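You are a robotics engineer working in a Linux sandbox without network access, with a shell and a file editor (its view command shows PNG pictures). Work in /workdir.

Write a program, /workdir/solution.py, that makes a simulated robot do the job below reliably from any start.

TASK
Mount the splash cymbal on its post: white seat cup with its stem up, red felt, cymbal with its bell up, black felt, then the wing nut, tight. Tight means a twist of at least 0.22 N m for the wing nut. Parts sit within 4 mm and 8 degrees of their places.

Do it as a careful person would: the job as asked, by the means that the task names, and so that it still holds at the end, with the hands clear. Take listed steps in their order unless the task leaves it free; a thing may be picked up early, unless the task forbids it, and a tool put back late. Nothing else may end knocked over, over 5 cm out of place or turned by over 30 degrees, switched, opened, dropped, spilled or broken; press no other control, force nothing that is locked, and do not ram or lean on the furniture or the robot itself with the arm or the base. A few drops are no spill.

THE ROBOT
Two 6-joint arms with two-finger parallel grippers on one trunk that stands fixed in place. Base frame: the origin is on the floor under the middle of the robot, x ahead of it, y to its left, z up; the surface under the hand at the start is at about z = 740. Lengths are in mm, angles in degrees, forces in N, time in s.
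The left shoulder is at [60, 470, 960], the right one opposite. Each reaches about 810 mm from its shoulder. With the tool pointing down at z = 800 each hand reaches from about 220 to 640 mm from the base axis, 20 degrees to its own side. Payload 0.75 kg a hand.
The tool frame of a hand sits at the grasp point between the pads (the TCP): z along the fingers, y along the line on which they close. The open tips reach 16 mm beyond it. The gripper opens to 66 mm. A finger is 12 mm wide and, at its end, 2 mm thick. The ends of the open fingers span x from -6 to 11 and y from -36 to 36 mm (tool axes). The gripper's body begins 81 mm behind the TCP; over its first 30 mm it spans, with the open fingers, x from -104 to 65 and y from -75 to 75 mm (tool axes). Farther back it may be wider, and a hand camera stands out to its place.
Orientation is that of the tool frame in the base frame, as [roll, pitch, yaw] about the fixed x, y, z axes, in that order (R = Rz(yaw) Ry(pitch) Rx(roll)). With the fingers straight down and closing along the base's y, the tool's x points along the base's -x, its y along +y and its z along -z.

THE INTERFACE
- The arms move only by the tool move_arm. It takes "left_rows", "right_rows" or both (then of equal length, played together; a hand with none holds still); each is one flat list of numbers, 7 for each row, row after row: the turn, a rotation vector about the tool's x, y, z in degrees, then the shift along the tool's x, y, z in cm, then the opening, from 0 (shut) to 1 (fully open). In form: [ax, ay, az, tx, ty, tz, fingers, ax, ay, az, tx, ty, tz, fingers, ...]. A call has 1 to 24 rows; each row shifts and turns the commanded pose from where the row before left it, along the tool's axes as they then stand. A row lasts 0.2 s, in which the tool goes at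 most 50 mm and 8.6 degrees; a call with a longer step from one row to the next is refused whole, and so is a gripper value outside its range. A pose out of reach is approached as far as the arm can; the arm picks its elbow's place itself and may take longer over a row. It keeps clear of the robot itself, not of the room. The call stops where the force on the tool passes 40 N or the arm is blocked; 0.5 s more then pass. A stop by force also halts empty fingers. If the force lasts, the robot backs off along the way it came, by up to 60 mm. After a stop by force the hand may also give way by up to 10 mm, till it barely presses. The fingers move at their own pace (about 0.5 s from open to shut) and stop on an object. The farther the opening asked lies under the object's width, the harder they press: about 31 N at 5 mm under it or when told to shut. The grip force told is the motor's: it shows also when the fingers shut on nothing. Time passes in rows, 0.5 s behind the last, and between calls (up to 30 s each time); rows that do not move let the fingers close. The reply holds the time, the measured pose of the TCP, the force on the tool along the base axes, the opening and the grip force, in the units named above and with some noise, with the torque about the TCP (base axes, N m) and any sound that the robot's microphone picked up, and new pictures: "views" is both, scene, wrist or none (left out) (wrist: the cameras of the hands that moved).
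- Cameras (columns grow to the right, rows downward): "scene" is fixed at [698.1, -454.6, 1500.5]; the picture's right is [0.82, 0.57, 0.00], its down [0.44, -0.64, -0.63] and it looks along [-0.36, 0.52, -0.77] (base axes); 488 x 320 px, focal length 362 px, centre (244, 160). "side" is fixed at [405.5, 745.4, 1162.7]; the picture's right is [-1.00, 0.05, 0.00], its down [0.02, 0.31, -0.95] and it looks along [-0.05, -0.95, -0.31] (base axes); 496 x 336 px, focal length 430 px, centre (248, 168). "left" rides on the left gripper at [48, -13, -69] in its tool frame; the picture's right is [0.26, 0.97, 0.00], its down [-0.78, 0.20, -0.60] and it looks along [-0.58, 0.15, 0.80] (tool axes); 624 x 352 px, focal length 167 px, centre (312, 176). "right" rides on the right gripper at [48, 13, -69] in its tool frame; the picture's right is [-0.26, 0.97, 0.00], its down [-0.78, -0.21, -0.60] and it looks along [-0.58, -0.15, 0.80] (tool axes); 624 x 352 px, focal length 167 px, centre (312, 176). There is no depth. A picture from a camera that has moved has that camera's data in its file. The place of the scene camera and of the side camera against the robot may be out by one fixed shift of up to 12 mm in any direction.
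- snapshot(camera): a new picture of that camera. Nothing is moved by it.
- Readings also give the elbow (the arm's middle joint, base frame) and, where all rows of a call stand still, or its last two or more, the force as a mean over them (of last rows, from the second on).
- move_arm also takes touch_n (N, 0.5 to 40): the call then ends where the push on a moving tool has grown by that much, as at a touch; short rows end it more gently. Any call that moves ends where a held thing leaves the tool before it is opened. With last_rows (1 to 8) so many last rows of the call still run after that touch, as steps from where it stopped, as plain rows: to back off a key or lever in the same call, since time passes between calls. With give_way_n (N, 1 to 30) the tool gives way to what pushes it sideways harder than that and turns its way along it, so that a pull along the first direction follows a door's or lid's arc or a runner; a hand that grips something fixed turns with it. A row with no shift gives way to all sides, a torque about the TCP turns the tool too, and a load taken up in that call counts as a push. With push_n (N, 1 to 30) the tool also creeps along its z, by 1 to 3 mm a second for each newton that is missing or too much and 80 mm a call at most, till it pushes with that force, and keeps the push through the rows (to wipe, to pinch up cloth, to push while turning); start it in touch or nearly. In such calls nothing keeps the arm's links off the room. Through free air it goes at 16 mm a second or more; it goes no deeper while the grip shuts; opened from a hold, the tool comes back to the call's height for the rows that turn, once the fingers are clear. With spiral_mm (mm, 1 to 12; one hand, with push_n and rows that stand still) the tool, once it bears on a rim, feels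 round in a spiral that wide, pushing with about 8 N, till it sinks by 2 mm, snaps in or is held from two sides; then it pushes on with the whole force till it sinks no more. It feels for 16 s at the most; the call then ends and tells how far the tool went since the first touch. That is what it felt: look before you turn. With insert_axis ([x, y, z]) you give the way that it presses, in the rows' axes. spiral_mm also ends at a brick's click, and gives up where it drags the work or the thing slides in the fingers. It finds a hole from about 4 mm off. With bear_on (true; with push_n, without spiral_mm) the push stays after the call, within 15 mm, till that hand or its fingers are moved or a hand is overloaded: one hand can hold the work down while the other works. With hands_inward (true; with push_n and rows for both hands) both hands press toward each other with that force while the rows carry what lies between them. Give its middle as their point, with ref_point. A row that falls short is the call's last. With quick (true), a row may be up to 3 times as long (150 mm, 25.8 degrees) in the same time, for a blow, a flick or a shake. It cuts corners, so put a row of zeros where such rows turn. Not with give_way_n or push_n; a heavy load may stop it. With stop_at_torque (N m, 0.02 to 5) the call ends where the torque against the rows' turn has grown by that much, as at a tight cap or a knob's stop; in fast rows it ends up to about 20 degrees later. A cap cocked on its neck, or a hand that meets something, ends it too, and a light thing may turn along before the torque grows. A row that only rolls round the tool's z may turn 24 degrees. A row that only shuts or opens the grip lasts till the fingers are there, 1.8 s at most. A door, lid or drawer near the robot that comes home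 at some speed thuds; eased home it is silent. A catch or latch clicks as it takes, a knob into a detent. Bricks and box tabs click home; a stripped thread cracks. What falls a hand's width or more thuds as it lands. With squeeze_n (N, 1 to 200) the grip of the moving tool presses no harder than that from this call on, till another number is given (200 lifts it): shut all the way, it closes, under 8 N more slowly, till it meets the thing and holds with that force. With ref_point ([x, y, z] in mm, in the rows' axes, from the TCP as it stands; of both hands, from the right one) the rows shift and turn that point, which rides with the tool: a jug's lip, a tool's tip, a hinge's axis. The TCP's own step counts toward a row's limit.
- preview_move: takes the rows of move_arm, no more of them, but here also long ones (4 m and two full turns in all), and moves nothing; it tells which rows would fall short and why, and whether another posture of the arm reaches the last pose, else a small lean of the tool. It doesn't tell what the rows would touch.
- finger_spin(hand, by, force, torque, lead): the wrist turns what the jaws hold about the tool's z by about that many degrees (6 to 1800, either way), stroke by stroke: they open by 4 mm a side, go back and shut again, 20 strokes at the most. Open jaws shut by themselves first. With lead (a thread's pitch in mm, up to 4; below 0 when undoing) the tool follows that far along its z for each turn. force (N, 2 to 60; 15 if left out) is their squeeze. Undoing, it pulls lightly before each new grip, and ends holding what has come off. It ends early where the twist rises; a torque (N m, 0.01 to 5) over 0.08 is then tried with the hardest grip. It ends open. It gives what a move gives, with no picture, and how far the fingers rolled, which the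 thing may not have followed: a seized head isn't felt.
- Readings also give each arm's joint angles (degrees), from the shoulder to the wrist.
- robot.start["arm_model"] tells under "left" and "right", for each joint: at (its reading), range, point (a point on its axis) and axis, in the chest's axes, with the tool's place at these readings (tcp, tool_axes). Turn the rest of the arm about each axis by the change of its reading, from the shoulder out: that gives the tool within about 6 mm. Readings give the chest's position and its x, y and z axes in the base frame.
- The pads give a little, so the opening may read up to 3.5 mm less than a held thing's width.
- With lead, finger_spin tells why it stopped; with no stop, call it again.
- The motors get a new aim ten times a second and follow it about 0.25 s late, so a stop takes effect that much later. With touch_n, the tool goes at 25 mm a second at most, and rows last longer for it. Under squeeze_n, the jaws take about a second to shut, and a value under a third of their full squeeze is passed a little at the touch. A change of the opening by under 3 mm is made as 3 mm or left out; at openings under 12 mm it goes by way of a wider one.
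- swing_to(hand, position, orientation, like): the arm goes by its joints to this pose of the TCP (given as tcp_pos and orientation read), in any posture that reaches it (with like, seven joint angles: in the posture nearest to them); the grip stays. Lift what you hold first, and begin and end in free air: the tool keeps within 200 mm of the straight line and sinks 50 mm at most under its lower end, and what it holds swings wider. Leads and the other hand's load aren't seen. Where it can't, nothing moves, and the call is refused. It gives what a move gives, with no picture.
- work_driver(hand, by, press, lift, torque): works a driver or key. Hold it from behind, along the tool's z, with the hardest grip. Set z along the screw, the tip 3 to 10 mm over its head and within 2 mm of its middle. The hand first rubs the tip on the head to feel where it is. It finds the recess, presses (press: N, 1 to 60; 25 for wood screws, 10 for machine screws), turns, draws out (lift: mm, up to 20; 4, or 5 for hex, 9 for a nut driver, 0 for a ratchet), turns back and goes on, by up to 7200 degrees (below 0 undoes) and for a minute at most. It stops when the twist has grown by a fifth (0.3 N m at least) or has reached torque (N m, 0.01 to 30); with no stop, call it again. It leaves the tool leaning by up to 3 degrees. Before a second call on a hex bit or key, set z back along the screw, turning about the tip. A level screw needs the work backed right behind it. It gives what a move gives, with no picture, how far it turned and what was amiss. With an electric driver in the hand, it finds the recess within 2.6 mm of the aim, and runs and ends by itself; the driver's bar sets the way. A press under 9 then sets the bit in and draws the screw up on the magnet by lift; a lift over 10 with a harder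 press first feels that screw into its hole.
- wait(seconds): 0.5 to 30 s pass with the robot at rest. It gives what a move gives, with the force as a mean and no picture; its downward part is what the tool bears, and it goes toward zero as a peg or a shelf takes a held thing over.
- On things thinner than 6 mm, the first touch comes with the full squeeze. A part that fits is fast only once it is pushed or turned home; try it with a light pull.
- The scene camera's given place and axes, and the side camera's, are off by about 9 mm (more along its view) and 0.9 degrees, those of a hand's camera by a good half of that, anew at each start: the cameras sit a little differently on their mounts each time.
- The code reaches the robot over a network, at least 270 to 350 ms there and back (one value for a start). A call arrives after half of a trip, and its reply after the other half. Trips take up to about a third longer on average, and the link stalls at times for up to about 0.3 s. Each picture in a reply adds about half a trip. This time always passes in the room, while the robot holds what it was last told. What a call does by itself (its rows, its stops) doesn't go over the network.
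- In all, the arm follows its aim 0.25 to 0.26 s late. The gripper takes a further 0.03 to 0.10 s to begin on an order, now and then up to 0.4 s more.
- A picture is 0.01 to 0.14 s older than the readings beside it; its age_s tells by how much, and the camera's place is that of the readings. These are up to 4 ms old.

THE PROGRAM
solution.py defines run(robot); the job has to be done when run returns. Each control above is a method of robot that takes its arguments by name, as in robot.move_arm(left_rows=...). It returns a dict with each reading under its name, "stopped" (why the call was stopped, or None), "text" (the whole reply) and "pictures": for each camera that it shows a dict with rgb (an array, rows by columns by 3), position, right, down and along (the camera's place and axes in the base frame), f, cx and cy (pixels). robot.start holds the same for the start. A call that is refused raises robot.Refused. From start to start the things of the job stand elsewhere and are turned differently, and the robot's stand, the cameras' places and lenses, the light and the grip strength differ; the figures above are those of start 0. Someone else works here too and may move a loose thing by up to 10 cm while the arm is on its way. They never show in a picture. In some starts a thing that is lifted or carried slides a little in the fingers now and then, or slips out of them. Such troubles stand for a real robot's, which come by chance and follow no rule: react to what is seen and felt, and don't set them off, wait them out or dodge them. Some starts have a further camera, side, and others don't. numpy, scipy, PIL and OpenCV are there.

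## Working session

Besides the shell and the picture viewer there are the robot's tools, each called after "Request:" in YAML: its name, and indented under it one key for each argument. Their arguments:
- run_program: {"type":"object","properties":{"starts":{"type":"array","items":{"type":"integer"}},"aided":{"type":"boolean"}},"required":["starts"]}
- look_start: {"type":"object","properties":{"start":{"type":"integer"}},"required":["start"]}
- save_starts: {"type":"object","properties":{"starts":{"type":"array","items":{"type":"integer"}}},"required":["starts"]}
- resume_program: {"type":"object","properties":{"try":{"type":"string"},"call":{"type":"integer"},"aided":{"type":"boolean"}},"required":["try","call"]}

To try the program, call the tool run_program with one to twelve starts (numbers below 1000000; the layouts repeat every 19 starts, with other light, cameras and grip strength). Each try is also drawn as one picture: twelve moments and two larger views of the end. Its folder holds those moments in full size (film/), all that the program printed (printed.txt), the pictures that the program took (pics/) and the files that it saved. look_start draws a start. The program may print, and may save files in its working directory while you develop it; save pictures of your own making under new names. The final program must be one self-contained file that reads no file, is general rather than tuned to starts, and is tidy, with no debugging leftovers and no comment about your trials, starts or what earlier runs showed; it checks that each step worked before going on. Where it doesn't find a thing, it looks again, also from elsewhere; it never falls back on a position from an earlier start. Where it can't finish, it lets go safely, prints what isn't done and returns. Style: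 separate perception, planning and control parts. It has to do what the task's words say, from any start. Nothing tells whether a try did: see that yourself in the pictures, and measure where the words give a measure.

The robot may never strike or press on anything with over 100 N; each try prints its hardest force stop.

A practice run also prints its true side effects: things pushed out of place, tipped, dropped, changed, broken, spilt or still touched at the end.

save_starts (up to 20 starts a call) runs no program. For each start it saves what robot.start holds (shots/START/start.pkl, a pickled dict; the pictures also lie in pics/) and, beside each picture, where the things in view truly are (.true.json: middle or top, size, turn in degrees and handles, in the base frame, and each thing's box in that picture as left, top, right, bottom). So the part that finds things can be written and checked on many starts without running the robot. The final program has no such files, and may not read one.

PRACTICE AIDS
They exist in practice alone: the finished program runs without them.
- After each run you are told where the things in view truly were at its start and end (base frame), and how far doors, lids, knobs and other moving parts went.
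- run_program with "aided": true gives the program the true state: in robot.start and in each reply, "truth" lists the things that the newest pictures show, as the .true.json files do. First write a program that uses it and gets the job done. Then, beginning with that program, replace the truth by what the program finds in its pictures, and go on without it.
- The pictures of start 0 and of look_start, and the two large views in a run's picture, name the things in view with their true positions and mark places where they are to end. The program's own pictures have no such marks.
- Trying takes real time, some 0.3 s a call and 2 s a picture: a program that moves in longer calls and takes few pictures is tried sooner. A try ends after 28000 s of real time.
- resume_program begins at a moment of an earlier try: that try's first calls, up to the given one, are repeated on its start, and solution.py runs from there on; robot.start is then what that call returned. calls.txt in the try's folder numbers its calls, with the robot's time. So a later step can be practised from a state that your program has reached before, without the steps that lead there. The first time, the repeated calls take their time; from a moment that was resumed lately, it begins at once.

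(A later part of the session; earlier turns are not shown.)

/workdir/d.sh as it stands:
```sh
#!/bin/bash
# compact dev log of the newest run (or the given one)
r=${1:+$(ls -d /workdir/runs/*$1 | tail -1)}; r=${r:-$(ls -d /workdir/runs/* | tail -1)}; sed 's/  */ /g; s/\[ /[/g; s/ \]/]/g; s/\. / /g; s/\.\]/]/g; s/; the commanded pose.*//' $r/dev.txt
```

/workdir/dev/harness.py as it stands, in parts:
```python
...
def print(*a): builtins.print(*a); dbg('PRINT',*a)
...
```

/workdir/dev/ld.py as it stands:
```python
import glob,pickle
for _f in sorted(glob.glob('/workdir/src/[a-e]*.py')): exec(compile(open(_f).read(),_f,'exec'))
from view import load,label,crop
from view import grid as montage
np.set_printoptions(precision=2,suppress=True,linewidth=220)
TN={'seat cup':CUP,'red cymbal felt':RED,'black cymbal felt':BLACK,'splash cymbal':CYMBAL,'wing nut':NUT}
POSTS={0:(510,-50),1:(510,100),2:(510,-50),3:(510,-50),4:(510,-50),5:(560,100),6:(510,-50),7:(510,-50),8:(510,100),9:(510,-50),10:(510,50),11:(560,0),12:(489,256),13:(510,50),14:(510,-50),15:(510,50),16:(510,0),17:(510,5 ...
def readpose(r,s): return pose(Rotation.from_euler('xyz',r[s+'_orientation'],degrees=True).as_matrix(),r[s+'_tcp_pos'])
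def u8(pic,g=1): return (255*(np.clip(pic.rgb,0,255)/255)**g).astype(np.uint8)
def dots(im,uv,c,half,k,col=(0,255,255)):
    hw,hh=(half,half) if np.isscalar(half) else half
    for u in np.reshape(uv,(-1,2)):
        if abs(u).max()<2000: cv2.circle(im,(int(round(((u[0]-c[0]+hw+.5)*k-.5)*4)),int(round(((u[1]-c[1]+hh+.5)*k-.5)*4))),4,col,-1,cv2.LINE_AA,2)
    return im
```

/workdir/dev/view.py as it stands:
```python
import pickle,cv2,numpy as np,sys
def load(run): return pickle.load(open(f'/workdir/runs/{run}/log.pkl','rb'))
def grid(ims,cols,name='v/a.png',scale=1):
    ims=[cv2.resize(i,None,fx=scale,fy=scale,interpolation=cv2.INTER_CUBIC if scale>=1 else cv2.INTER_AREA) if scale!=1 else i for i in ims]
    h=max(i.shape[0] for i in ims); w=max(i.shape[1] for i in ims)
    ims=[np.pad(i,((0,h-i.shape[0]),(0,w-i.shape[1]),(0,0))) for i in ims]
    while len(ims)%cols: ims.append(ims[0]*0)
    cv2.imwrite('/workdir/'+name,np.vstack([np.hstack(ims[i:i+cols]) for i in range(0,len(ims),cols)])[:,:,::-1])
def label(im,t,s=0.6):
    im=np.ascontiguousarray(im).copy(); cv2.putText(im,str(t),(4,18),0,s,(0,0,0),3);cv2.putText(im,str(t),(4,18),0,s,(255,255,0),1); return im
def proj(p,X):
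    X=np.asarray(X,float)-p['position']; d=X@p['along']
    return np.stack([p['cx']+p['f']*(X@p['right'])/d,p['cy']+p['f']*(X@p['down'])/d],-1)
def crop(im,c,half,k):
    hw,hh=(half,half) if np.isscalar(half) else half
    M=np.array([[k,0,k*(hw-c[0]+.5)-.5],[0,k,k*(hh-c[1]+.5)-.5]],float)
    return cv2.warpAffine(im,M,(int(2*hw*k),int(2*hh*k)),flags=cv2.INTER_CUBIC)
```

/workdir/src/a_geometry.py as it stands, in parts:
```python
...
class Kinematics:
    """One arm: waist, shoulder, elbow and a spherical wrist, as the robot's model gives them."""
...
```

```bash
cd /workdir && ./d.sh 061_start88 | awk -F'[# ]' '$2>=166 && $2<=230' | cut -c1-220; cat dev/harness.py; cat src/a_geometry.py
```

```text
#166 look l [461 259 906] corr [-0.1 -0.1 -0] Pc
#166 onpost red felt 0.89 [-0.7 -0.2 0.2] y2 t0 true [466 255 824] y15 t0 z78
#166 STEP cymbal mount_cymbal
#166 route 3 [-7, 4]
#171 look l [373 18 833] corr [0.2 -0.2 0.1] B
#171 match black felt [0.99, 0.51] [384.3 3.4 746] y0 t0 true [384 3 746] y-98 t0 z0
#171 route 3 [-6, 3]
#176 look l [313 8 847] corr [-0.4 0.1 0.2] B
#176 match wing nut [0.48, 0.3] [309 -12.1 752.5] y8 t0 true [308 -12 753] y8 t0 z0
#176 PLAN cymbal left 90 75 50 32
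#176 PLAN cymbal left 90 75 50 32
#179 look l [294 336 975] corr [-0.3 0.5 -0.6] PYCRB
#179 match cymbal [0.8] [351.1 320.5 793.8] y-0 t0 true [352 319 794] y-8 t0 z44
#182 look l [323 202 905] corr [0.8 -0.4 0.4] Y
#184 look l [324 207 817] corr [-0.1 -0.5 -0.3] CRY
#186 look l [327 220 793] corr [0.1 -0.1 0] PCRY
#187 move l contact [338.8 260.1 792.8] miss [-0.4 0.3 0.2 0.1 -1.8 -0.5] F [1.6 -4.2 -2.9]
#188 grip 13.2
#189 move l contact [338 259.9 809.4] miss [-0.1 -0.1 0.1 -0.1 0.2 -0.8] F [-0.9 5.2 2.5]
#190 grip 1.4
#192 route 3 [-7, 1]
#193 REFUSED swing_to it found no way there; nothing moved
#194 REFUSED swing_to it found no way there; nothing moved
#195 REFUSED swing_to it found no way there; nothing moved
#196 REFUSED swing_to it found no way there; nothing moved
#197 REFUSED swing_to it found no way there; nothing moved
#198 REFUSED swing_to it found no way there; nothing moved
#199 REFUSED swing_to it found no way there; nothing moved
#201 look r [408 129 991] corr [-0 -0 0.1] pcr
#201 cymbal 0.52 d [-1.3 3.9 -0 -22.1 -3 8.4] [443 253.5 916.3] y51 t15 true [476 284 892] y-29 t12 z123
#202 move l [449.5 211.1 860.8] miss [-0.1 0.2 0.6 0.3 3 -2.8] F [-2 4.6 0.9]
#203 look r [404 134 953] corr [-0 -0 0] pc
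#203 cymbal 0.28 d [2.6 0.8 -0 8 -11.1 8.5] [472.2 246.2 870.1] y52 t14 true [487 261 856] y-32 t11 z88
#203 PRINT cymbal: it is not seen in the fingers; trying again
#204 grip 1.4
#205 ! move_arm left hand out of reach, approached as far as the arm can: row 4 (row 4: the arm would meet the other arm; short by 11.0 mm and 0.0 degrees)
#205 move l [448.7 211.7 890.3] miss [-0 0.7 0.2 -1 1 -14.9] F [3 -4.5 -5]
#205 route 6 [-8, 0, -13, 3]
#211 route 6 [-8, -1, -8, 3]
#219 move l contact [338.5 259.9 810.1] miss [-0.2 -0.1 0.1 0.5 0.2 -0.1] F [-3.1 3.3 4.4]
#227 look l [276 322 975] corr [-0.6 0.4 0.1] PcRBY
#227 match cymbal [0.82] [351.9 322.1 793.7] y0 t0 true [353 321 794] y-8 t0 z44
#230 look l [373 18 832] corr [0.2 -0.2 -0.2] PB
#230 match black felt [0.99, 0.5] [384 3.3 746] y0 t0 true [384 3 746] y-98 t0 z0
#230 route 3 [-6, 3]


# ---- dev harness
import pickle, builtins, traceback, os, zlib, base64
np.set_printoptions(precision=1,suppress=True,linewidth=220)
_f=open('dev.txt','w'); _S={}
def dbg(*a): builtins.print(f"#{_S['r'].n}",*a,file=_f,flush=True)
def print(*a): builtins.print(*a); dbg('PRINT',*a)
TN={'seat cup':CUP,'red cymbal felt':RED,'black cymbal felt':BLACK,'splash cymbal':CYMBAL,'wing nut':NUT}
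VIEWS=[]; SAGS=[]; CHECK={}; RESUME=None
class Spy:
    def __init__(s,robot): s.r=robot; s.start=robot.start; s.Refused=robot.Refused; s.n=0; s.t=0; s.truth={}; s.calls=[]; s._tr(robot.start)
    def _tr(s,r):
        for t in r.get('truth') or []: s.truth[TN.get(t['name'],t['name'])]=dict(t,n=s.n)
    def __getattr__(s,name):
        def f(**k):
            try: r=getattr(s.r,name)(**k)
            except s.Refused as e: dbg('REFUSED',name,str(e)[:200]); raise
            s.n+=1; s.t=r.get('t',s.t); s._tr(r); s.last=r
            s.calls.append((name,k,{a:b for a,b in r.items() if a!='pictures'}))
            extra=[l[:150] for l in r.get('text','').split('\n') if l and not l.startswith(('left_','right_','t:','chest','picture','left joints','right joints','stops so far','stopped in'))]
            if name!='snapshot' and (extra or r.get('stopped')): dbg('  !',name,(r.get('stopped') or '')[:90],*extra)
            return r
        return f
def tru(name):
    t=_S['r'].truth.get(name)
    return '' if t is None or t['n']!=_S['r'].n else f"true {np.array(t['centre']).astype(int)} y{t['yaw']:.0f} t{t['tilt']:.0f} z{t['foot_top_z'][0]-TABLE:.0f}"
def dp(name,T): return f"{apply(T,SHAPES[name].middle)} y{heading_of(T[:3,0]):.0f} t{angle_between(T[:3,2],Z):.0f}"
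def hook(owner,name,after=None,before=None):
    old=getattr(owner,name) if owner else globals()[name]
    def new(*a,**k):
        if before: before(*a,**k)
        r=old(*a,**k)
        if after: after(r,*a,**k)
        return r
    setattr(owner,name,new) if owner else globals().__setitem__(name,new)
def _pack(e):
    v=e.pop('v',None)
    if v: e.update(side=v.side,read=v.read,q=v.q,opening=v.opening,mount=v.mount,pose=v.pose,f=v.f,centre=v.centre,jpg=cv2.imencode('.jpg',v.rgb.astype(np.uint8)[...,::-1],[cv2.IMWRITE_JPEG_QUALITY,97,cv2.IMWRITE_JPEG_SAMPLING_FACTOR,cv2.IMWRITE_JPEG_SAMPLING_FACTOR_444])[1])
def _view(v,arm):
    if VIEWS and len(VIEWS)>12: _pack(VIEWS[-1])
    VIEWS.append(dict(n=_S['r'].n,v=v,fits=[],truth=dict(_S['r'].truth)))
hook(Arm,'photograph',_view)
def _obs(there,W,v):
    e=[e for e in VIEWS if e.get('v') is v][0]; e.update(things={n:W.place(n) for n in W.attitudes},there=dict(there),on=set(W.on_post))
    dbg('  look',v.side[0],v.tool[:3,3].round(),'corr',gap(_S['T0'],v.tool)[3:],''.join({CYMBAL:'y'}.get(k,k[0] if k!=CUP else 'c').upper() if x else {CYMBAL:'y'}.get(k,k[0] if k!=CUP else 'c') for k,x in there.items()))
hook(World,'observe',_obs,lambda W,v:_S.update(T0=W.aim(v).tool))
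def _fit(name,T): VIEWS[-1]['fits'].append((name,T))
hook(World,'find',lambda r,W,n,*a,**k: dbg('find',n,r and dp(n,W.place(n)),tru(n)))
hook(None,'rest_match',lambda r,p,n,*a: _S.__setitem__('sc',_S.get('sc',[])+[r and round(float(r.score),2)]))
hook(World,'match',lambda r,W,n,*a: (dbg('match',n,_S['sc'],r and dp(n,r.pose),tru(n)),r and _fit(n,r.pose)),lambda *a:_S.update(sc=[]))
hook(None,'fit_in_hand',lambda r,v,sh,E,o: (lambda n:(dbg('  hand',n,f'{r[1]:.2f}','d',gap(inv(v.tool)@E,inv(v.tool)@r[0]),dp(n,r[0]),tru(n),'op',v.opening),_fit(n,r[0])))(_S['j'].load.name))
hook(None,'fit_cymbal',lambda r,v,E,o: (dbg('  cymbal',f'{r[1]:.2f}','d',gap(E,r[0]),dp(CYMBAL,r[0]),tru(CYMBAL)),_fit(CYMBAL,r[0])))
hook(None,'find_on_post',lambda r,n,v,s,o: (dbg('  onpost',n,r and f'{r.score:.2f} {gap(s,r.pose)[3:]} y{heading_of(r.pose[:3,0]):.0f} t{angle_between(r.pose[:3,2],Z):.0f}',tru(n)),r and _fit(n,r.pose)))
def _plan(m,name,*a):
    T=m.start@m.grasp.hand; G=m.goal@m.grasp.hand
    dbg('PLAN',name,m.grasp.side,f"{m.cost:.0f} w{m.grasp.width}{"L" if m.grasp.play else ""} t{angle_between(T[:3,2],-Z):.0f} h{heading_of(T[:3,2]):.0f} at {m.start[:2,3]} ->",'post' if m.mounts else (m.goal[:2,3],'up' if upright(m.goal) else 'lie'),f"t{angle_between(G[:3,2],-Z):.0f} h{heading_of(G[:3,2]):.0f}")
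hook(None,'plan_part',_plan)
hook(None,'plan_cymbal',lambda g,*a: dbg('PLAN cymbal',g.side,g.roll,g.taking,g.placing,round(g.cost))); hook(None,'plan_forks',lambda g,*a: dbg('PLAN forks',[(f.side,f.tilt,round(f.heading)) for f in g]))
def _line(r,a,goal,pace=12,free=True):
    m=gap(goal,a.pose)
    if not free or norm(m[3:])>4: dbg('  move',a.side[0],'' if free else 'contact',a.pose[:3,3],'miss',m,'F',np.array(_S['r'].last[a.side+'_contact_force']))
hook(Arm,'line',_line)
hook(Arm,'roll',lambda r,a,ang,pace=20,**k: (k or ang==2) and 'rolls' in _S and _S['rolls'].append(f"{_S['fork'].roll(a.pose):.0f}:{a.twist:.2f}{'' if r else '!'}"))
hook(Job,'stroke',lambda r,j,a,f,nut: dbg('  stroke',a.side[0],r,f"from {f.first_roll(nut):.0f}",*_S['rolls'],'off',gap(f.hand(nut,0),a.pose)[3:]),lambda j,a,f,nut:_S.update(fork=f,rolls=[]))
hook(Arm,'settle',lambda r,a,g,*x: norm(_S['m'])>1.5 and dbg('  settle',_S['m'],gap(g,a.pose)[3:]),lambda a,g,*x:_S.update(m=gap(g,a.pose)[3:]))
hook(Arm,'grip',lambda r,a,o,**k: o==0 and dbg('  grip',a.opening))
hook(Arm,'seek',lambda r,a,*x: dbg('  seek',a.pose[:3,3]))
hook(Job,'__init__',lambda r,j,robot:_S.update(j=j))
hook(Room,'spare',lambda r,*a: _S.setdefault('sp',[]).append(round(r))); hook(Room,'route',lambda r,*a: (len(r)>1 or _S['sp'][-1]<0) and dbg('  route',len(r),_S['sp']),lambda *a:_S.update(sp=[]))
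def _check(j,name,step):
    w=j.world
    if _S['r'].n not in CHECK: dbg('STEP',name,getattr(step,'__name__',''))
    CHECK[_S['r'].n]=pickle.dumps(dict(world={k:v for k,v in vars(w).items() if k!='kinematics'},heights=j.height_map.heights.astype(np.int16),
        arms={s:{k:v for k,v in vars(a).items() if k not in('robot','world','kinematics')} for s,a in j.arms.items()},
        job={k:v for k,v in vars(j).items() if k in('last_at','tight')},reserved=[T for _,T in j.reserved],model=_S['model'],n=_S['r'].n))
hook(Job,'persist',None,_check); hook(None,'plan_forks',None,lambda *a:_check(_S['j'],'turn',None))
def _resume(robot,c):
    robot.n=c['n']; robot.start={'chest position':[0,0,960],'arm_model':c['model']}
    def init(a,r,side,world): a.robot,a.world,a.kinematics=r,world,world.kinematics[side]; a.trim=a.lead=np.zeros(6); vars(a).update(c['arms'][side]); a.target=a.q
    Arm.__init__=init
    def survey(j):
        vars(j.world).update(c['world']); vars(j).update(c['job']); j.reserved=[(Shape(None,[cylinder(45,0,40)]),T) for T in c.get('reserved',[])]; j.height_map.heights=c['heights'].astype(float); j.height_map.carve([],[])
    Job.survey=survey; Job.find_all=lambda j,v:None; cw=Job.clear_way; Job.clear_way=lambda j:(setattr(Job,"clear_way",cw), None if j.world.on_post else cw(j))
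_run=run
def run(robot):
    robot=_S['r']=Spy(robot)
    if RESUME: _resume(robot,pickle.loads(zlib.decompress(base64.b64decode(RESUME))))
    _S['model']=robot.start['arm_model']
    try: _run(robot)
    except Exception: dbg(traceback.format_exc()); builtins.print('CRASH',traceback.format_exc()[-300:])
    finally:
        dbg('END t',robot.t); j=_S['j']
        for e in VIEWS: _pack(e)
        pickle.dump(dict(views=VIEWS,calls=robot.calls,model=_S['model'],state=j.world.state,cov=j.world.covariance,heights=j.height_map.heights,sags=SAGS,check=CHECK),open('log.pkl','wb'))
"""Mount a splash cymbal on its post: seat cup, red felt, cymbal, black felt, wing nut.

Parts of this file, in order: geometry, perception, planning, control, the job.
Lengths are in mm and angles in degrees; a pose is a 4 x 4 matrix.
"""
from collections import namedtuple
from contextlib import suppress
from copy import copy
from dataclasses import dataclass
from functools import cached_property
from itertools import product

import cv2
import numpy as np
from scipy.ndimage import distance_transform_edt
from scipy.spatial import ConvexHull
from scipy.spatial.transform import Rotation

# ======================================================================================
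# Geometry
# ======================================================================================

X, Y, Z = np.eye(3)
SIDES = ("left", "right")
TABLE = 740.0
FULL_OPENING = 66.0


def norm(v):
    return np.linalg.norm(v, axis=-1)


def unit(v):
    v = np.asarray(v, float)
    return v / (norm(v)[..., None] + 1e-12)


def wrap(angle, period=360.0):
    return (angle + period / 2) % period - period / 2


def rot(vector):
    return cv2.Rodrigues(np.radians(np.asarray(vector, float)))[0]


def rotvec(R):
    return Rotation.from_matrix(R).as_rotvec(degrees=True)


def pose(R=np.eye(3), p=(0, 0, 0)):
    T = np.eye(4)
    T[:3, :3], T[:3, 3] = R, p
    return T


def shift(p):
    return pose(p=p)


def inv(T):
    return pose(T[:3, :3].T, -T[:3, :3].T @ T[:3, 3])


def apply(T, points):
    return np.asarray(points, float) @ T[:3, :3].T + T[:3, 3]


def turn(vector):
    return pose(rot(vector))


def turn_about(point, vector):
    R = rot(vector)
    return pose(R, point - R @ point)


def nudge(T, step):
    """T turned about its own origin by step[:3] and shifted by step[3:], in the outer axes."""
    return pose(rot(step[:3]) @ T[:3, :3], T[:3, 3] + step[3:])


def gap(T, goal):
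    """The step that nudges T to goal."""
    return np.r_[rotvec(goal[:3, :3] @ T[:3, :3].T), goal[:3, 3] - T[:3, 3]]


def between(start, goal, shares):
    """Poses on the straight way from start to goal."""
    step = gap(start, goal)
    return np.array([nudge(start, step * share) for share in shares])


def heading_of(v):
    return np.degrees(np.arctan2(v[1], v[0]))


def direction(heading):
    return rot(Z * heading) @ X


def angle_between(a, b):
    return np.degrees(np.arccos(np.clip(unit(a) @ unit(b), -1, 1)))


def grid(reach, step, axes):
    """Shifts along the given axes, up to reach either way."""
    steps = np.arange(-np.ceil(reach / step), np.ceil(reach / step) + 1) * step
    return np.stack(np.meshgrid(*[steps] * len(axes)), -1).reshape(-1, len(axes)) @ np.array(axes)


def ring(radius, z=0.0, count=48):
    angles = np.arange(count) * 2 * np.pi / count
    return np.c_[radius * np.cos(angles), radius * np.sin(angles), np.full(count, float(z))]


def along_loop(corners, spacing):
    """Evenly spaced points round a closed polygon, and its direction at each."""
    sides = np.roll(corners, -1, 0) - corners
    ends = np.cumsum(norm(sides))
    count = max(8, int(ends[-1] / spacing))
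    at = (np.arange(count) + 0.5) * ends[-1] / count
    side = np.searchsorted(ends, at)
    tangents = unit(sides[side])
    return corners[side] + sides[side] - (ends[side] - at)[:, None] * tangents, tangents


def hand_axes(heading, tilt=0.0, roll=0.0):
    """Fingers down, then raised by tilt toward heading, then rolled about themselves."""
    return rot(Z * heading) @ rot(-Y * tilt) @ np.diag([-1.0, 1.0, -1.0]) @ rot(Z * roll)


def hand_at(point, R, on_tool):
    """The hand's pose with axes R that brings a point of the tool to the given point."""
    return pose(R, point - R @ on_tool)


class Kinematics:
    """One arm: waist, shoulder, elbow and a spherical wrist, as the robot's model gives them."""

    JOINTS = [0, 1, 3, 4, 5, 6]

    def __init__(self, model, chest):
        pick = lambda key: np.array(model[key], float)[self.JOINTS]
        self.at, self.range = pick("at"), pick("range")
        self.points, self.axes = pick("point") + chest, unit(pick("axis"))
        R = Rotation.from_matrix(np.transpose(model["tool_axes"])).as_matrix()
        self.tool = pose(R, np.add(model["tcp"], chest))
        self.shoulder, elbow, wrist = self.points[[1, 2, 4]]
        self.upper, self.fore = norm(elbow - self.shoulder), norm(wrist - elbow)
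        self.wrist_in_tool = apply(inv(self.tool), wrist)
        pitch = np.cross(Z, wrist - self.shoulder)
        self.signs = np.sign((self.axes * [Z, pitch, pitch, wrist - elbow, pitch, R[:, 2]]).sum(1))
        self.zero = self.at - self.signs * self._angles(self.tool, np.sign(self.at[4]))

    def chain(self, q):
        """The tool's pose, and a point and the direction of each joint's axis."""
        T, points, axes = np.eye(4), [], []
        for point, axis, angle in zip(self.points, self.axes, q - self.at):
            points.append(apply(T, point))
            axes.append(T[:3, :3] @ axis)
            T = T @ turn_about(point, axis * angle)
        return T @ self.tool, np.array(points), np.array(axes)

    def forward(self, q):
        return self.chain(q)[0]

    def gravity(self, q):
        """The torques of the arm's weight about shoulder, elbow, forearm and wrist, in N m."""
        tool, points, axes = self.chain(q)
        centres = [points[1:3].mean(0), 0.7 * points[2] + 0.3 * points[4], 0.3 * points[2] + 0.7 * points[4],
                   apply(tool, [-8, 0, -110])]
        arms = ((centres - points[1:5, None]) * np.cross(axes[1:5], Z)[:, None]).sum(2)
        return np.triu(arms) @ [8, 4, 4, 8] / 1000

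    def _wrist(self, T):
        return T[..., :3, :3] @ self.wrist_in_tool + T[..., :3, 3] - self.shoulder

    def slack(self, T):
        """How much farther the wrist could go from the shoulder."""
        return self.upper + self.fore - norm(self._wrist(T))

    def _angles(self, T, bend):
        w = self._wrist(T)
        a, b, d = self.upper, self.fore, np.minimum(norm(w), self.upper + self.fore)
        heading, rise = np.arctan2(w[..., 1], w[..., 0]), np.arctan2(w[..., 2], norm(w[..., :2]))
        upper = rise + np.arccos(np.clip((a * a + d * d - b * b) / (2 * a * d), -1, 1))
        fore = rise - np.arccos(np.clip((b * b + d * d - a * a) / (2 * b * d), -1, 1))
        along = np.stack([np.cos(heading) * np.cos(fore), np.sin(heading) * np.cos(fore), np.sin(fore)], -1)
        across = unit(np.cross(Z, w))
        M = np.stack([along, across, np.cross(along, across)], -2) @ T[..., :3, :3]
        roll = np.arctan2(bend * M[..., 1, 2], -bend * M[..., 2, 2])
        pitch = bend * np.arccos(np.clip(M[..., 0, 2], -1, 1))
        spin = np.arctan2(bend * M[..., 0, 1], -bend * M[..., 0, 0])
        return np.degrees(np.stack([heading, -upper, upper - fore, roll, pitch, spin], -1))

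    def postures(self, T):
        """The joint angles for poses T with the wrist bent either way; they may exceed the joints' range."""
        return wrap(self.zero + self.signs * np.stack([self._angles(T, 1), self._angles(T, -1)]))

    def inverse(self, T, near):
        return min(near + wrap(self.postures(T) - near), key=lambda q: abs(q - near).sum())

    def reach(self, point, near):
        """The joint angles that bring the tool to the point with the wrist's joints left as they are."""
        q = near.copy()
        for _ in range(6):
            tool, points, axes = self.chain(q)
            jacobian = np.radians(np.cross(axes[:3], tool[:3, 3] - points[:3])).T
            q[:3] += np.clip(np.linalg.lstsq(jacobian, point - tool[:3, 3])[0], -15, 15)
        return q

    def leeway(self, q, joints=slice(None)):
        """How far the joints are from their ends."""
        return np.minimum(q - self.range[:, 0], self.range[:, 1] - q)[..., joints].min(-1)
```

```bash
cd /workdir/dev && cat lv.py; python3 lv.py 061_start88 "[201,203,260,262]"
```

```text
from ld import *
def views(run):
    L=load(run); out=[]
    for e in L['views']:
        rgb=cv2.imdecode(e['jpg'],1)[...,::-1]
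        P=e['pose']; d=dict(rgb=rgb,f=e['f'],cx=e['centre'][0]+.5,cy=e['centre'][1]+.5,position=P[:3,3],right=P[:3,0],down=P[:3,1],along=P[:3,2])
        v=View(d,e['side'],e['read'],e['q'],e['opening'],e['mount']); v.e=e; out.append(v)
    return L,out
if __name__=='__main__':
    import sys
    run=sorted(glob.glob('/workdir/runs/*'+sys.argv[1]))[-1].split('/')[-1]; L,V=views(run); ims=[]
    ns=eval(sys.argv[2]); half=int(sys.argv[3]) if len(sys.argv)>3 else 0
    for v in V:
        if v.e['n'] in ns:
            fits=v.e['fits']; c=v.project(apply(fits[-1][1],SHAPES[fits[-1][0]].middle)) if fits and half else v.project(apply(v.tool,TIP)) if half else v.centre
            h=half or (312,176); k=200/half if half else 1
            im=crop(u8(v,0.8),c,h,k); bare,fg=v.close_up()
            for n,T in fits: dots(im,v.project(bare.outline(NUT_FROM_NEAR if n==NUT else SHAPES[n],T,fg).points),c,h,k)
            ims.append(label(im,v.e['n']))
    montage(ims,min(len(ims),4 if half else 3))
```

View /workdir/v/a.png

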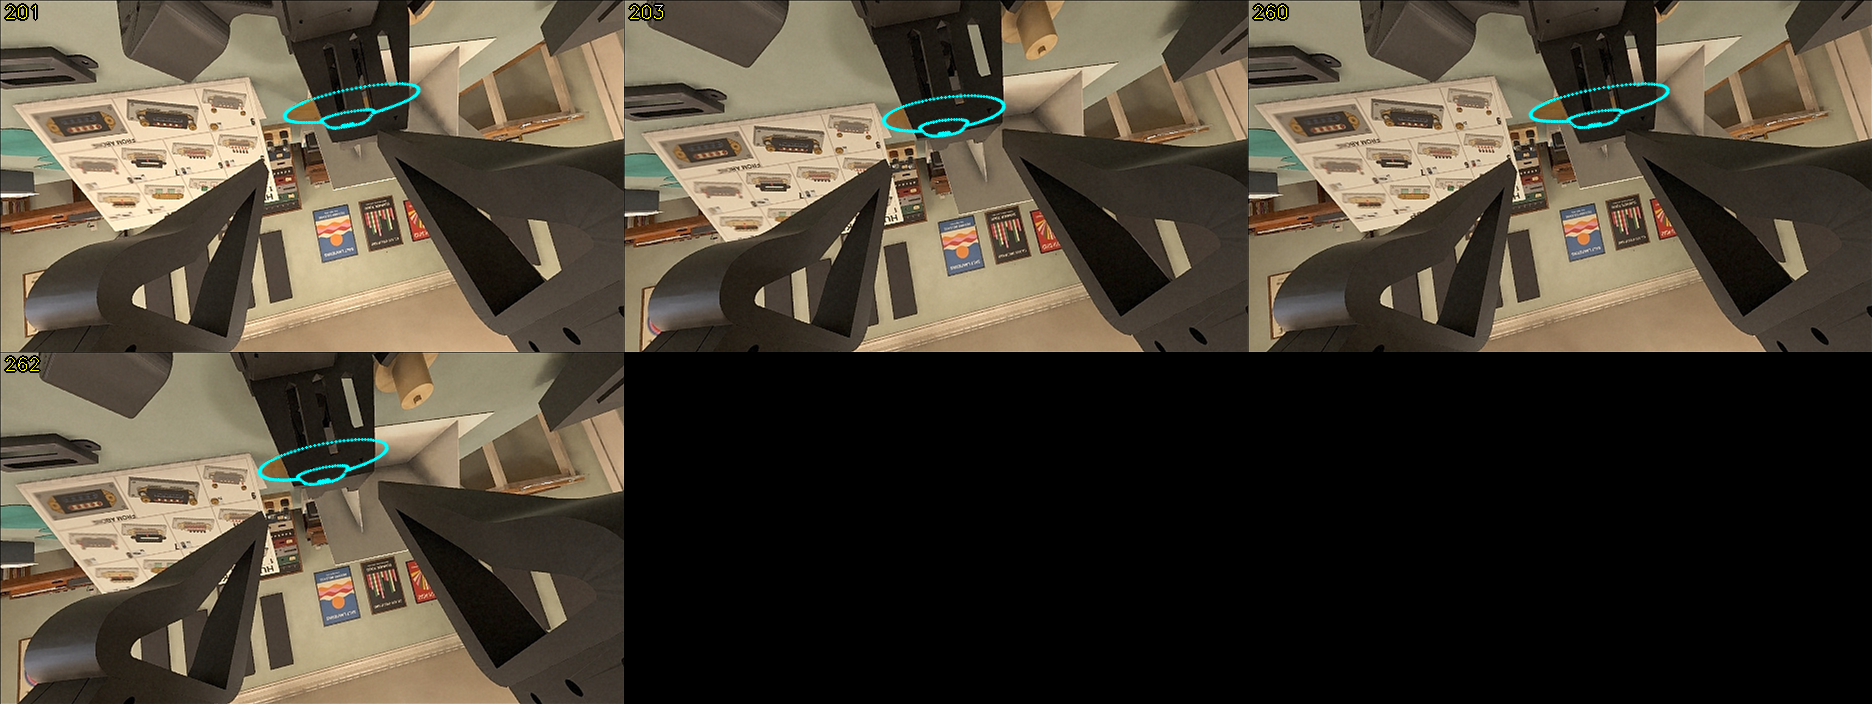

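```bash
cd /workdir && ./d.sh 054_start69 | grep -E "PLAN cymbal|  cymbal|look r|REFUSED|PRINT" | head -30 | cut -c1-200; ls runs | grep -E "start(12|31|50|69|88)$"; cat dev/cp.py dev/t_pl.py; ls runs/061_start88
```

```text
#26 look r [355 -301 1059] corr [-5.5 -0.7 9.2] R
#26 look r [397 -132 1059] corr [4.3 -0.4 -5.1] PRBC
#26 look r [397 -91 1050] corr [0.4 0.6 -1.6] B
#26 look r [470 -141 1053] corr [0.2 -0.4 0.7] PYRBC
#26 look r [398 -94 1051] corr [-0.4 -0.9 -0.8] PYBC
#26 look r [333 20 1048] corr [0.4 2.3 -2.2] PYRBC
#32 PLAN cymbal left 90 75 45 29
#32 PLAN cymbal left 90 75 45 29
#65 PRINT wing nut: stopped in row 4 (left hand): the held thing left the tool
#87 PRINT seat cup: stopped (left hand): the held thing left the tool
#119 REFUSED swing_to it found no way there; nothing moved
#165 PLAN cymbal left 90 75 40 26
#165 PLAN cymbal left 90 75 45 24
#181 REFUSED swing_to it found no way there; nothing moved
#182 REFUSED swing_to it found no way there; nothing moved
#183 REFUSED swing_to it found no way there; nothing moved
#184 REFUSED swing_to it found no way there; nothing moved
#185 REFUSED swing_to it found no way there; nothing moved
#187 look r [421 125 957] corr [-0.1 -0.6 0.1] pCR
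#189 look r [411 132 947] corr [0.4 0.8 -0.2] P
#192 look r [404 136 947] corr [0.1 -0 -0.1] P
#194 look r [404 136 947] corr [-0 0 -0.1] P
#199 look r [405 138 965] corr [-0 -0 0] 
#199 REFUSED swing_to it found no way there; nothing moved
#199 REFUSED swing_to it found no way there; nothing moved
#199 REFUSED swing_to it found no way there; nothing moved
#199 REFUSED swing_to it found no way there; nothing moved
#199 REFUSED swing_to it found no way there; nothing moved
024_start50
043_start12
054_start69
061_start88
from ld import *
def world_at(run,n=None):
    L=load(run); n=n or max(L['check']); c=pickle.loads(L['check'][n])
    W=World({s:Kinematics(L['model'][s],np.array([0,0,960])) for s in SIDES}); vars(W).update(c['world'])
    H=HeightMap(); H.heights=c['heights'].astype(float); H.carve([],[])
    parked={}
    for side, mirror in zip(SIDES, (1, -1)):
        T = pose(hand_axes(0), np.multiply(Cell.PARKING, [1, mirror, 1])); parked[side] = min(W.kinematics[side].postures(T), key=lambda q: abs(q[3]))
    j=Job.__new__(Job); j.world,j.height_map,j.parked,j.reserved,j.load=W,H,parked,[],None
    return L,j
from cp import *
import os,sys
seen={}
for d in sorted(glob.glob('/workdir/runs/0[4-9]*'))[::-1]:
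    k=int(d.split('start')[1])%19
    if k not in seen and os.path.exists(d+'/log.pkl') and 'STEP wing nut make_ready' in open(d+'/dev.txt').read() and open(d+'/dev.txt').read().startswith('#2'): seen[k]=os.path.basename(d)
for k,run in sorted(seen.items()):
    L=load(run); _,j=world_at(run,min(L['check'])); W=j.world
    grip, freer = j.plan_cymbal(NUT), j.plan_cymbal(NUT, BLACK)
    grip = freer if freer.cost + EXTRA_MOVE < grip.cost else grip
    j.reserved = grip.corridors(W.place(CYMBAL), j.seat(CYMBAL)[:3, 3]); out=[]
    for name in (NUT,BLACK):
        for _ in range(4):
            m=j.plan(name)
            if m.mounts or m.cost>HOPELESS: out.append(f"{name[0]}{'M' if m.mounts else 'X'}{m.cost:.0f}"); break
            c=apply(m.goal,SHAPES[name].middle); near=min(norm(c[:2]-T[:2,3])-s.radius for s,T in W.things([name]))
            out.append(f"{name[0]}{m.grasp.side[0]}{m.grasp.width:.0f}:{m.cost:.0f}@{c[0]:.0f},{c[1]:.0f}~{near:.0f}")
            G=m.goal
            if upright(G): G=shift([*c[:2],TABLE])@turn(Z*heading_of(G[:3,0]))
            W.put(name,G,2)
    print(k,' '.join(out),'cym',round(j.plan_cymbal().cost),flush=True)
calls.txt
dev.txt
film
film.png
log.pkl
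pics
printed.txt
solution.py
```

View /workdir/runs/054_start69/film.png

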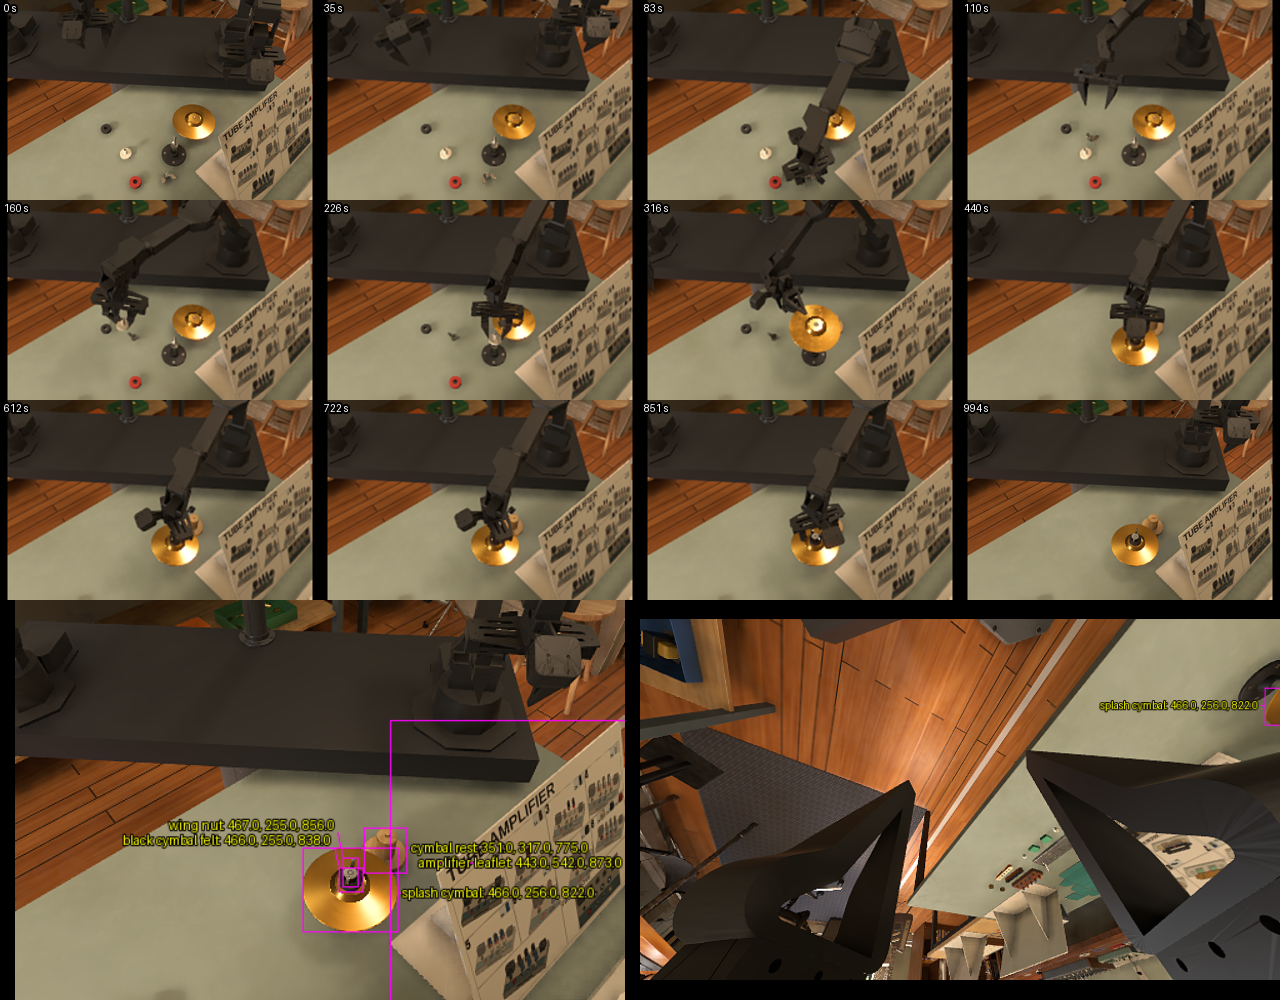

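```bash
cd /workdir/dev && cat ld.py | head -40; python3 lv.py 054_start69 "[187,189,192,194,199]"; grep -c REFUSED ../runs/05[4-9]*/dev.txt ../runs/06*/dev.txt | awk -F: '$2>0' | tr '\n' ' '
```

```text
import glob,pickle
for _f in sorted(glob.glob('/workdir/src/[a-e]*.py')): exec(compile(open(_f).read(),_f,'exec'))
from view import load,label,crop
from view import grid as montage
np.set_printoptions(precision=2,suppress=True,linewidth=220)
TN={'seat cup':CUP,'red cymbal felt':RED,'black cymbal felt':BLACK,'splash cymbal':CYMBAL,'wing nut':NUT}
POSTS={0:(510,-50),1:(510,100),2:(510,-50),3:(510,-50),4:(510,-50),5:(560,100),6:(510,-50),7:(510,-50),8:(510,100),9:(510,-50),10:(510,50),11:(560,0),12:(489,256),13:(510,50),14:(510,-50),15:(510,50),16:(510,0),17:(510,50),18:(510,50)}
def readpose(r,s): return pose(Rotation.from_euler('xyz',r[s+'_orientation'],degrees=True).as_matrix(),r[s+'_tcp_pos'])
def u8(pic,g=1): return (255*(np.clip(pic.rgb,0,255)/255)**g).astype(np.uint8)
def dots(im,uv,c,half,k,col=(0,255,255)):
    hw,hh=(half,half) if np.isscalar(half) else half
    for u in np.reshape(uv,(-1,2)):
        if abs(u).max()<2000: cv2.circle(im,(int(round(((u[0]-c[0]+hw+.5)*k-.5)*4)),int(round(((u[1]-c[1]+hh+.5)*k-.5)*4))),4,col,-1,cv2.LINE_AA,2)
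    return im
../runs/054_start63/dev.txt:5 ../runs/054_start64/dev.txt:2 ../runs/054_start65/dev.txt:1 ../runs/054_start66/dev.txt:1 ../runs/054_start67/dev.txt:1 ../runs/054_start69/dev.txt:11 ../runs/056_start63/dev.txt:2 ../runs/057_start68/dev.txt:4 ../runs/057_start71/dev.txt:5 ../runs/057_start75/dev.txt:2 ../runs/058_start77/dev.txt:1 ../runs/058_start79/dev.txt:1 ../runs/058_start80/dev.txt:3 ../runs/058_start81/dev.txt:1 ../runs/058_start82/dev.txt:10 ../runs/059_start80/dev.txt:1 ../runs/059_start83/dev.txt:7 ../runs/059_start84/dev.txt:1 ../runs/060_start80/dev.txt:2 ../runs/060_start86/dev.txt:3 ../runs/061_start101/dev.txt:3 ../runs/061_start104/dev.txt:2 ../runs/061_start106/dev.txt:7 ../runs/061_start88/dev.txt:23 ../runs/061_start89/dev.txt:1994 ../runs/061_start90/dev.txt:2 ../runs/061_start92/dev.txt:4 
```

```bash
cd /workdir && cat runs/05[4-9]*/dev.txt runs/06*/dev.txt | grep REFUSED | cut -d' ' -f2- | sed 's/[0-9.]\+/N/g' | sort | uniq -c | sort -rn | head; cat runs/05[4-9]*/dev.txt runs/06*/dev.txt | grep '  !' | cut -d' ' -f2- | sed 's/[0-9.]\+/N/g' | cut -c1-210 | sort | uniq -c | sort -rn | head -40
```

```text
   2099 REFUSED swing_to it found no way there; nothing moved
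     34   ! move_arm stopped in row N (right hand): the held thing left the tool; the commanded pose is now the
     34   ! move_arm stopped in row N (left hand): the held thing left the tool; the commanded pose is now the 
     27   ! move_arm stopped in row N (right hand): the held thing left the tool; the commanded pose is now th
     27   ! move_arm  heard: thud
     26   ! move_arm stopped in row N (left hand): the held thing left the tool; the commanded pose is now the
     21   ! move_arm stopped in row N (left hand): the torque grew by the amount asked; the commanded pose is 
     12   ! move_arm stopped in row N (right hand): the torque grew by the amount asked; the commanded pose is 
     11   ! move_arm stopped in row N (right hand): the torque grew by the amount asked; the commanded pose is
     11   ! move_arm stopped in row N (right hand): it sank and bears again, or is held from two sides; the com the right tool went since the first touch: [N, N, -N]
     11   ! move_arm stopped in row N (left hand): it sank and bears again, or is held from two sides; the comm the left tool went since the first touch: [N, -N, -N]
      9   ! move_arm  left hand out of reach, approached as far as the arm can: row N (row N: the arm would meet the robot's body; short by N mm and N degrees)
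      7   ! move_arm stopped in row N (left hand): the torque grew by the amount asked; the commanded pose is n
      6   ! move_arm  the left tool went since the first touch: [N, N, -N]
      4   ! move_arm stopped in row N (right hand): the held thing left the tool; the commanded pose is now the heard: thud
      4   ! move_arm stopped in row N (right hand): it sank and bears again, or is held from two sides; the com the right tool went since the first touch: [-N, -N, -N]
      4   ! move_arm stopped in row N (left hand): it sank and bears again, or is held from two sides; the comm the left tool went since the first touch: [-N, N, -N]
      4   ! move_arm stopped in row N (left hand): it sank and bears again, or is held from two sides; the comm the left tool went since the first touch: [-N, -N, -N]
      4   ! move_arm  the right tool went since the first touch: [N, -N, -N]
      3   ! move_arm stopped in row N (right hand): it sank and bears again, or is held from two sides; the com the right tool went since the first touch: [N, -N, -N]
      3   ! move_arm stopped in row N (right hand): it sank and bears again, or is held from two sides; the com the right tool went since the first touch: [-N, N, -N]
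      3   ! move_arm stopped in row N (left hand): it sank and bears again, or is held from two sides; the comm the left tool went since the first touch: [N, N, -N]
      3   ! move_arm  the right tool went since the first touch: [N, N, -N]
      3   ! move_arm  left hand out of reach, approached as far as the arm can: row N (row N: the arm would meet the other arm; short by N mm and N degrees)
      2   ! move_arm  the left tool went since the first touch: [N, -N, -N]
      2   ! move_arm  right hand out of reach, approached as far as the arm can: row N (row N: the arm can't take that pose from this posture; short by N mm and N degr
      1   ! swing_to stopped (right hand): the held thing left the tool; the commanded pose is now the measured heard: thud stopped (right hand): the held thing left the tool; the commanded pose is now the measured one
      1   ! swing_to stopped (left hand): the held thing left the tool; the commanded pose is now the measured  stopped (left hand): the held thing left the tool; the commanded pose is now the measured one
      1   ! swing_to stopped (left hand): the held thing left the tool; the commanded pose is now the measured  heard: thud stopped (left hand): the held thing left the tool; the commanded pose is now the measured one
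      1   ! swing_to stopped (left hand): the force on the tool passed its limit at N N (the readings are from stopped (left hand): the force on the tool passed its limit at N N (the readings are from after the stop); 
      1   ! swing_to stopped (left hand): the arm was blocked (hand on the robot's body); the commanded pose is stopped (left hand): the arm was blocked (hand on the robot's body); the commanded pose is now the measure
      1   ! move_arm stopped in row N (right hand): the force on the tool passed its limit at N N (the reading
      1   ! move_arm stopped in row N (left hand): the force on the tool passed its limit at N N (the readings
      1   ! move_arm  the left tool went since the first touch: [-N, N, -N]
      1   ! move_arm  heard: thud, thud
```

```bash
cd /workdir/dev && cat > t_ref.py <<'E'
from ld import *
import sys,re
np.set_printoptions(precision=0,suppress=True,linewidth=220)
for d in sorted(glob.glob('/workdir/runs/05[78]*')+glob.glob('/workdir/runs/06*')):
    if 'start89' in d or 'start88' in d: continue
    ns=sorted({int(m) for m in re.findall(r'#(\d+) REFUSED',open(d+'/dev.txt').read())})
    if not ns: continue
    L=load(d.split('/')[-1]); C=L['calls']; last=-9
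    for n in ns:
        if n-last>1:
            r=[c for c in C[:n] if 'left_tcp_pos' in c[2]][-1][2]
            m=n
            while m+1 in ns: m+=1
            nx=C[min(m+1,len(C)-1)]
            if nx[0]!='swing_to': nx=C[m]
            s=nx[1].get('hand') or ('left' if 'left_rows' in nx[1] else 'right')
            o='left' if s=='right' else 'right'
            print(d[-12:],n,m-n+1,s[0],np.array(r[s+'_tcp_pos']),np.array(r[s+'_joint angles'])[Kinematics.JOINTS],'->',np.array(nx[2].get(s+'_tcp_pos',0)),np.array(nx[2].get(s+'_joint angles',[0]*7))[Kinematics.JOINTS],'other',np.array(r[o+'_tcp_pos']))
        last=n
E
python3 t_ref.py
```

```text
/057_start68 103 2 r [353. -30. 912.] [ 50.  27.  83.  20.  56. 119.] -> [345. -23. 932.] [ 59.  15. 114.  56.  -4. -12.] other [ 317.  450. 1090.]
/057_start68 106 1 r [345. -23. 932.] [ 59.  15. 114.  56.  -4. -12.] -> [356. -89. 924.] [ 61.  10. 124.  73. -23. -60.] other [ 317.  450. 1090.]
/057_start71 42 1 r [ 398. -231.  905.] [ 35.   0. 135. -16.  -1.  18.] -> [ 399. -224.  876.] [ 38.   8. 121. -11.  26.  13.] other [ 316.  451. 1092.]
/057_start71 122 1 l [514.  90. 916.] [  42.   41.   56.   -7.   67. -159.] -> [301.  -6. 904.] [58. 41. 59. 14. 82. 85.] other [ 318. -450. 1090.]
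/057_start71 145 1 r [302. -51. 916.] [ 56.  22.  89.  12.  59. 134.] -> [503. -55. 884.] [  45.   50.   45.   -7.   73. -150.] other [ 318.  450. 1090.]
/057_start75 47 1 l [426. -43. 920.] [56. 38. 66. -6. 43. 14.] -> [351. -30. 922.] [46. 36. 77. 53. 57. 93.] other [ 317. -450. 1090.]
/057_start75 74 1 l [469. 170. 971.] [ 31.  25.  74.  15.  73. 119.] -> [482.  68. 939.] [  46.   41.   51.   -8.   76. -142.] other [ 316. -450. 1092.]
/058_start77 63 1 r [478. -72. 913.] [ 52.  30.  85. -40.  40.  70.] -> [315. 108. 913.] [ 59.  42.  61.  30.  52. 138.] other [ 320.  450. 1087.]
/058_start79 197 1 r [ 489. -182.  923.] [ 23.  30. 124. -32. -68. 106.] -> [ 294. -271.  917.] [  27.    1.  121.   23.   66. -119.] other [ 320.  449. 1091.]
/058_start80 84 2 l [ 280.  197. 1027.] [ 49.   9.  86.   4. 100.  14.] -> [ 478.  225. 1104.] [ 21.  -7. 118. -78. -24.  52.] other [ 316. -450. 1091.]
/058_start81 65 1 r [371. -31. 918.] [ 49.  26.  84.  20.  50. 133.] -> [373. -26. 928.] [  44.   21.  105.   82.   31. -106.] other [ 317.  450. 1090.]
/058_start82 121 2 r [ 483. -148.  914.] [ 34.  31.  74.  10.  65. 145.] -> [505. -55. 882.] [  45.   51.   44.   -7.   73. -149.] other [ 320.  450. 1095.]
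/058_start82 218 1 l [360. 264. 917.] [ 50.  -4. 133. 126. -36. -92.] -> [ 468.    3. 1003.] [ 48.  22.  93.  77.   3. -64.] other [ 319. -450. 1090.]
/058_start82 220 1 l [ 468.    3. 1003.] [ 48.  22.  93.  77.   3. -64.] -> [508. -47. 910.] [ 46.  48.  52.  14.  41. -22.] other [ 319. -450. 1091.]
/058_start82 254 1 r [ 365. -140.  917.] [ 49.   4. 128. 108.  -5. -98.] -> [371. -68. 948.] [ 44.  11. 116.  84.  21. -66.] other [ 318.  450. 1090.]
/058_start82 288 2 r [ 374. -241.  916.] [ 30.   7. 111.  16.  55. 120.] -> [507. -53. 911.] [  45.   54.   32.   -6.   84. -151.] other [ 320.  450. 1087.]
/060_start80 69 2 r [307. -19. 919.] [  51.   18.  104. -126.  -34.  -74.] -> [370.  75. 986.] [ 62.  25.  91. -77.   6.  -6.] other [ 317.  450. 1090.]
/060_start86 120 2 r [311. -39. 916.] [ 52.  22.  92.  26.  52. 119.] -> [406. -29. 941.] [ 48.  19. 109. -59. -12.  76.] other [ 318.  450. 1090.]
061_start101 70 1 r [ 374. -126.  856.] [ 50.  16. 124.  80.  -6. -68.] -> [ 360. -206.  847.] [ 32.  10. 132.  71.  19.  -5.] other [ 318.  451. 1090.]
061_start101 117 1 r [ 469. -162.  966.] [ 33.  25.  74.  10.  71. 144.] -> [484. -75. 934.] [  45.   41.   52.   -7.   76. -150.] other [ 317.  451. 1090.]
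061_start104 94 1 r [ 395. -242.  856.] [ 40.   8. 132. -65.  13. -11.] -> [ 351. -261.  855.] [ 22.   4. 143. -87. -24.  14.] other [ 321.  450. 1086.]
061_start104 246 1 r [ 479. -228.  917.] [ 24.  26.  82.  15.  70. 101.] -> [505. -57. 889.] [  46.   50.   45.  -11.   74. -149.] other [ 317.  452. 1090.]
061_start106 65 1 l [477.  94. 907.] [ 54.  45.  57. -38.  80.  88.] -> [289.  44. 920.] [  48.   36.   72.   36.   88. -118.] other [ 317. -452. 1091.]
061_start106 89 2 r [302. -21. 851.] [54. 32. 88. 26. 53. 99.] -> [ 284. -129.  857.] [ 37.  16. 133. -81. -43.  34.] other [ 318.  450. 1090.]
061_start106 145 2 r [376. -79. 971.] [ 64.  29.  72. -36.  82. -82.] -> [534. -20. 958.] [ 41.  42.  52.  12.  53. 153.] other [ 316.  452. 1092.]
061_start106 214 2 r [ 391. -159.  968.] [ 57.  28.  75. -32.  92. -62.] -> [532. -22. 932.] [ 41.  44.  52.  10.  54. 154.] other [ 319.  450. 1094.]
/061_start90 65 1 r [ 391. -239.  903.] [ 35.  -1. 137.  16.  -1. -12.] -> [ 343. -291.  878.] [ 25.  -4. 137.  27.  26.  38.] other [ 316.  452. 1092.]
/061_start92 168 1 l [321. 143. 962.] [ 62.  14.  93. -22.  76. -79.] -> [491.  29. 940.] [ 40.  41.  55.  18.  63. 148.] other [ 318. -452. 1091.]
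/061_start92 310 1 l [294. -56. 969.] [ 60.  31.  66.  21.  63. 136.] -> [391. -24. 940.] [55. 38. 58.  5. 65. -4.] other [ 316. -450. 1092.]
/061_start92 312 1 l [391. -24. 940.] [55. 38. 58.  5. 65. -4.] -> [484.  22. 963.] [  49.   40.   51.   -9.   66. -146.] other [ 316. -450. 1092.]
```

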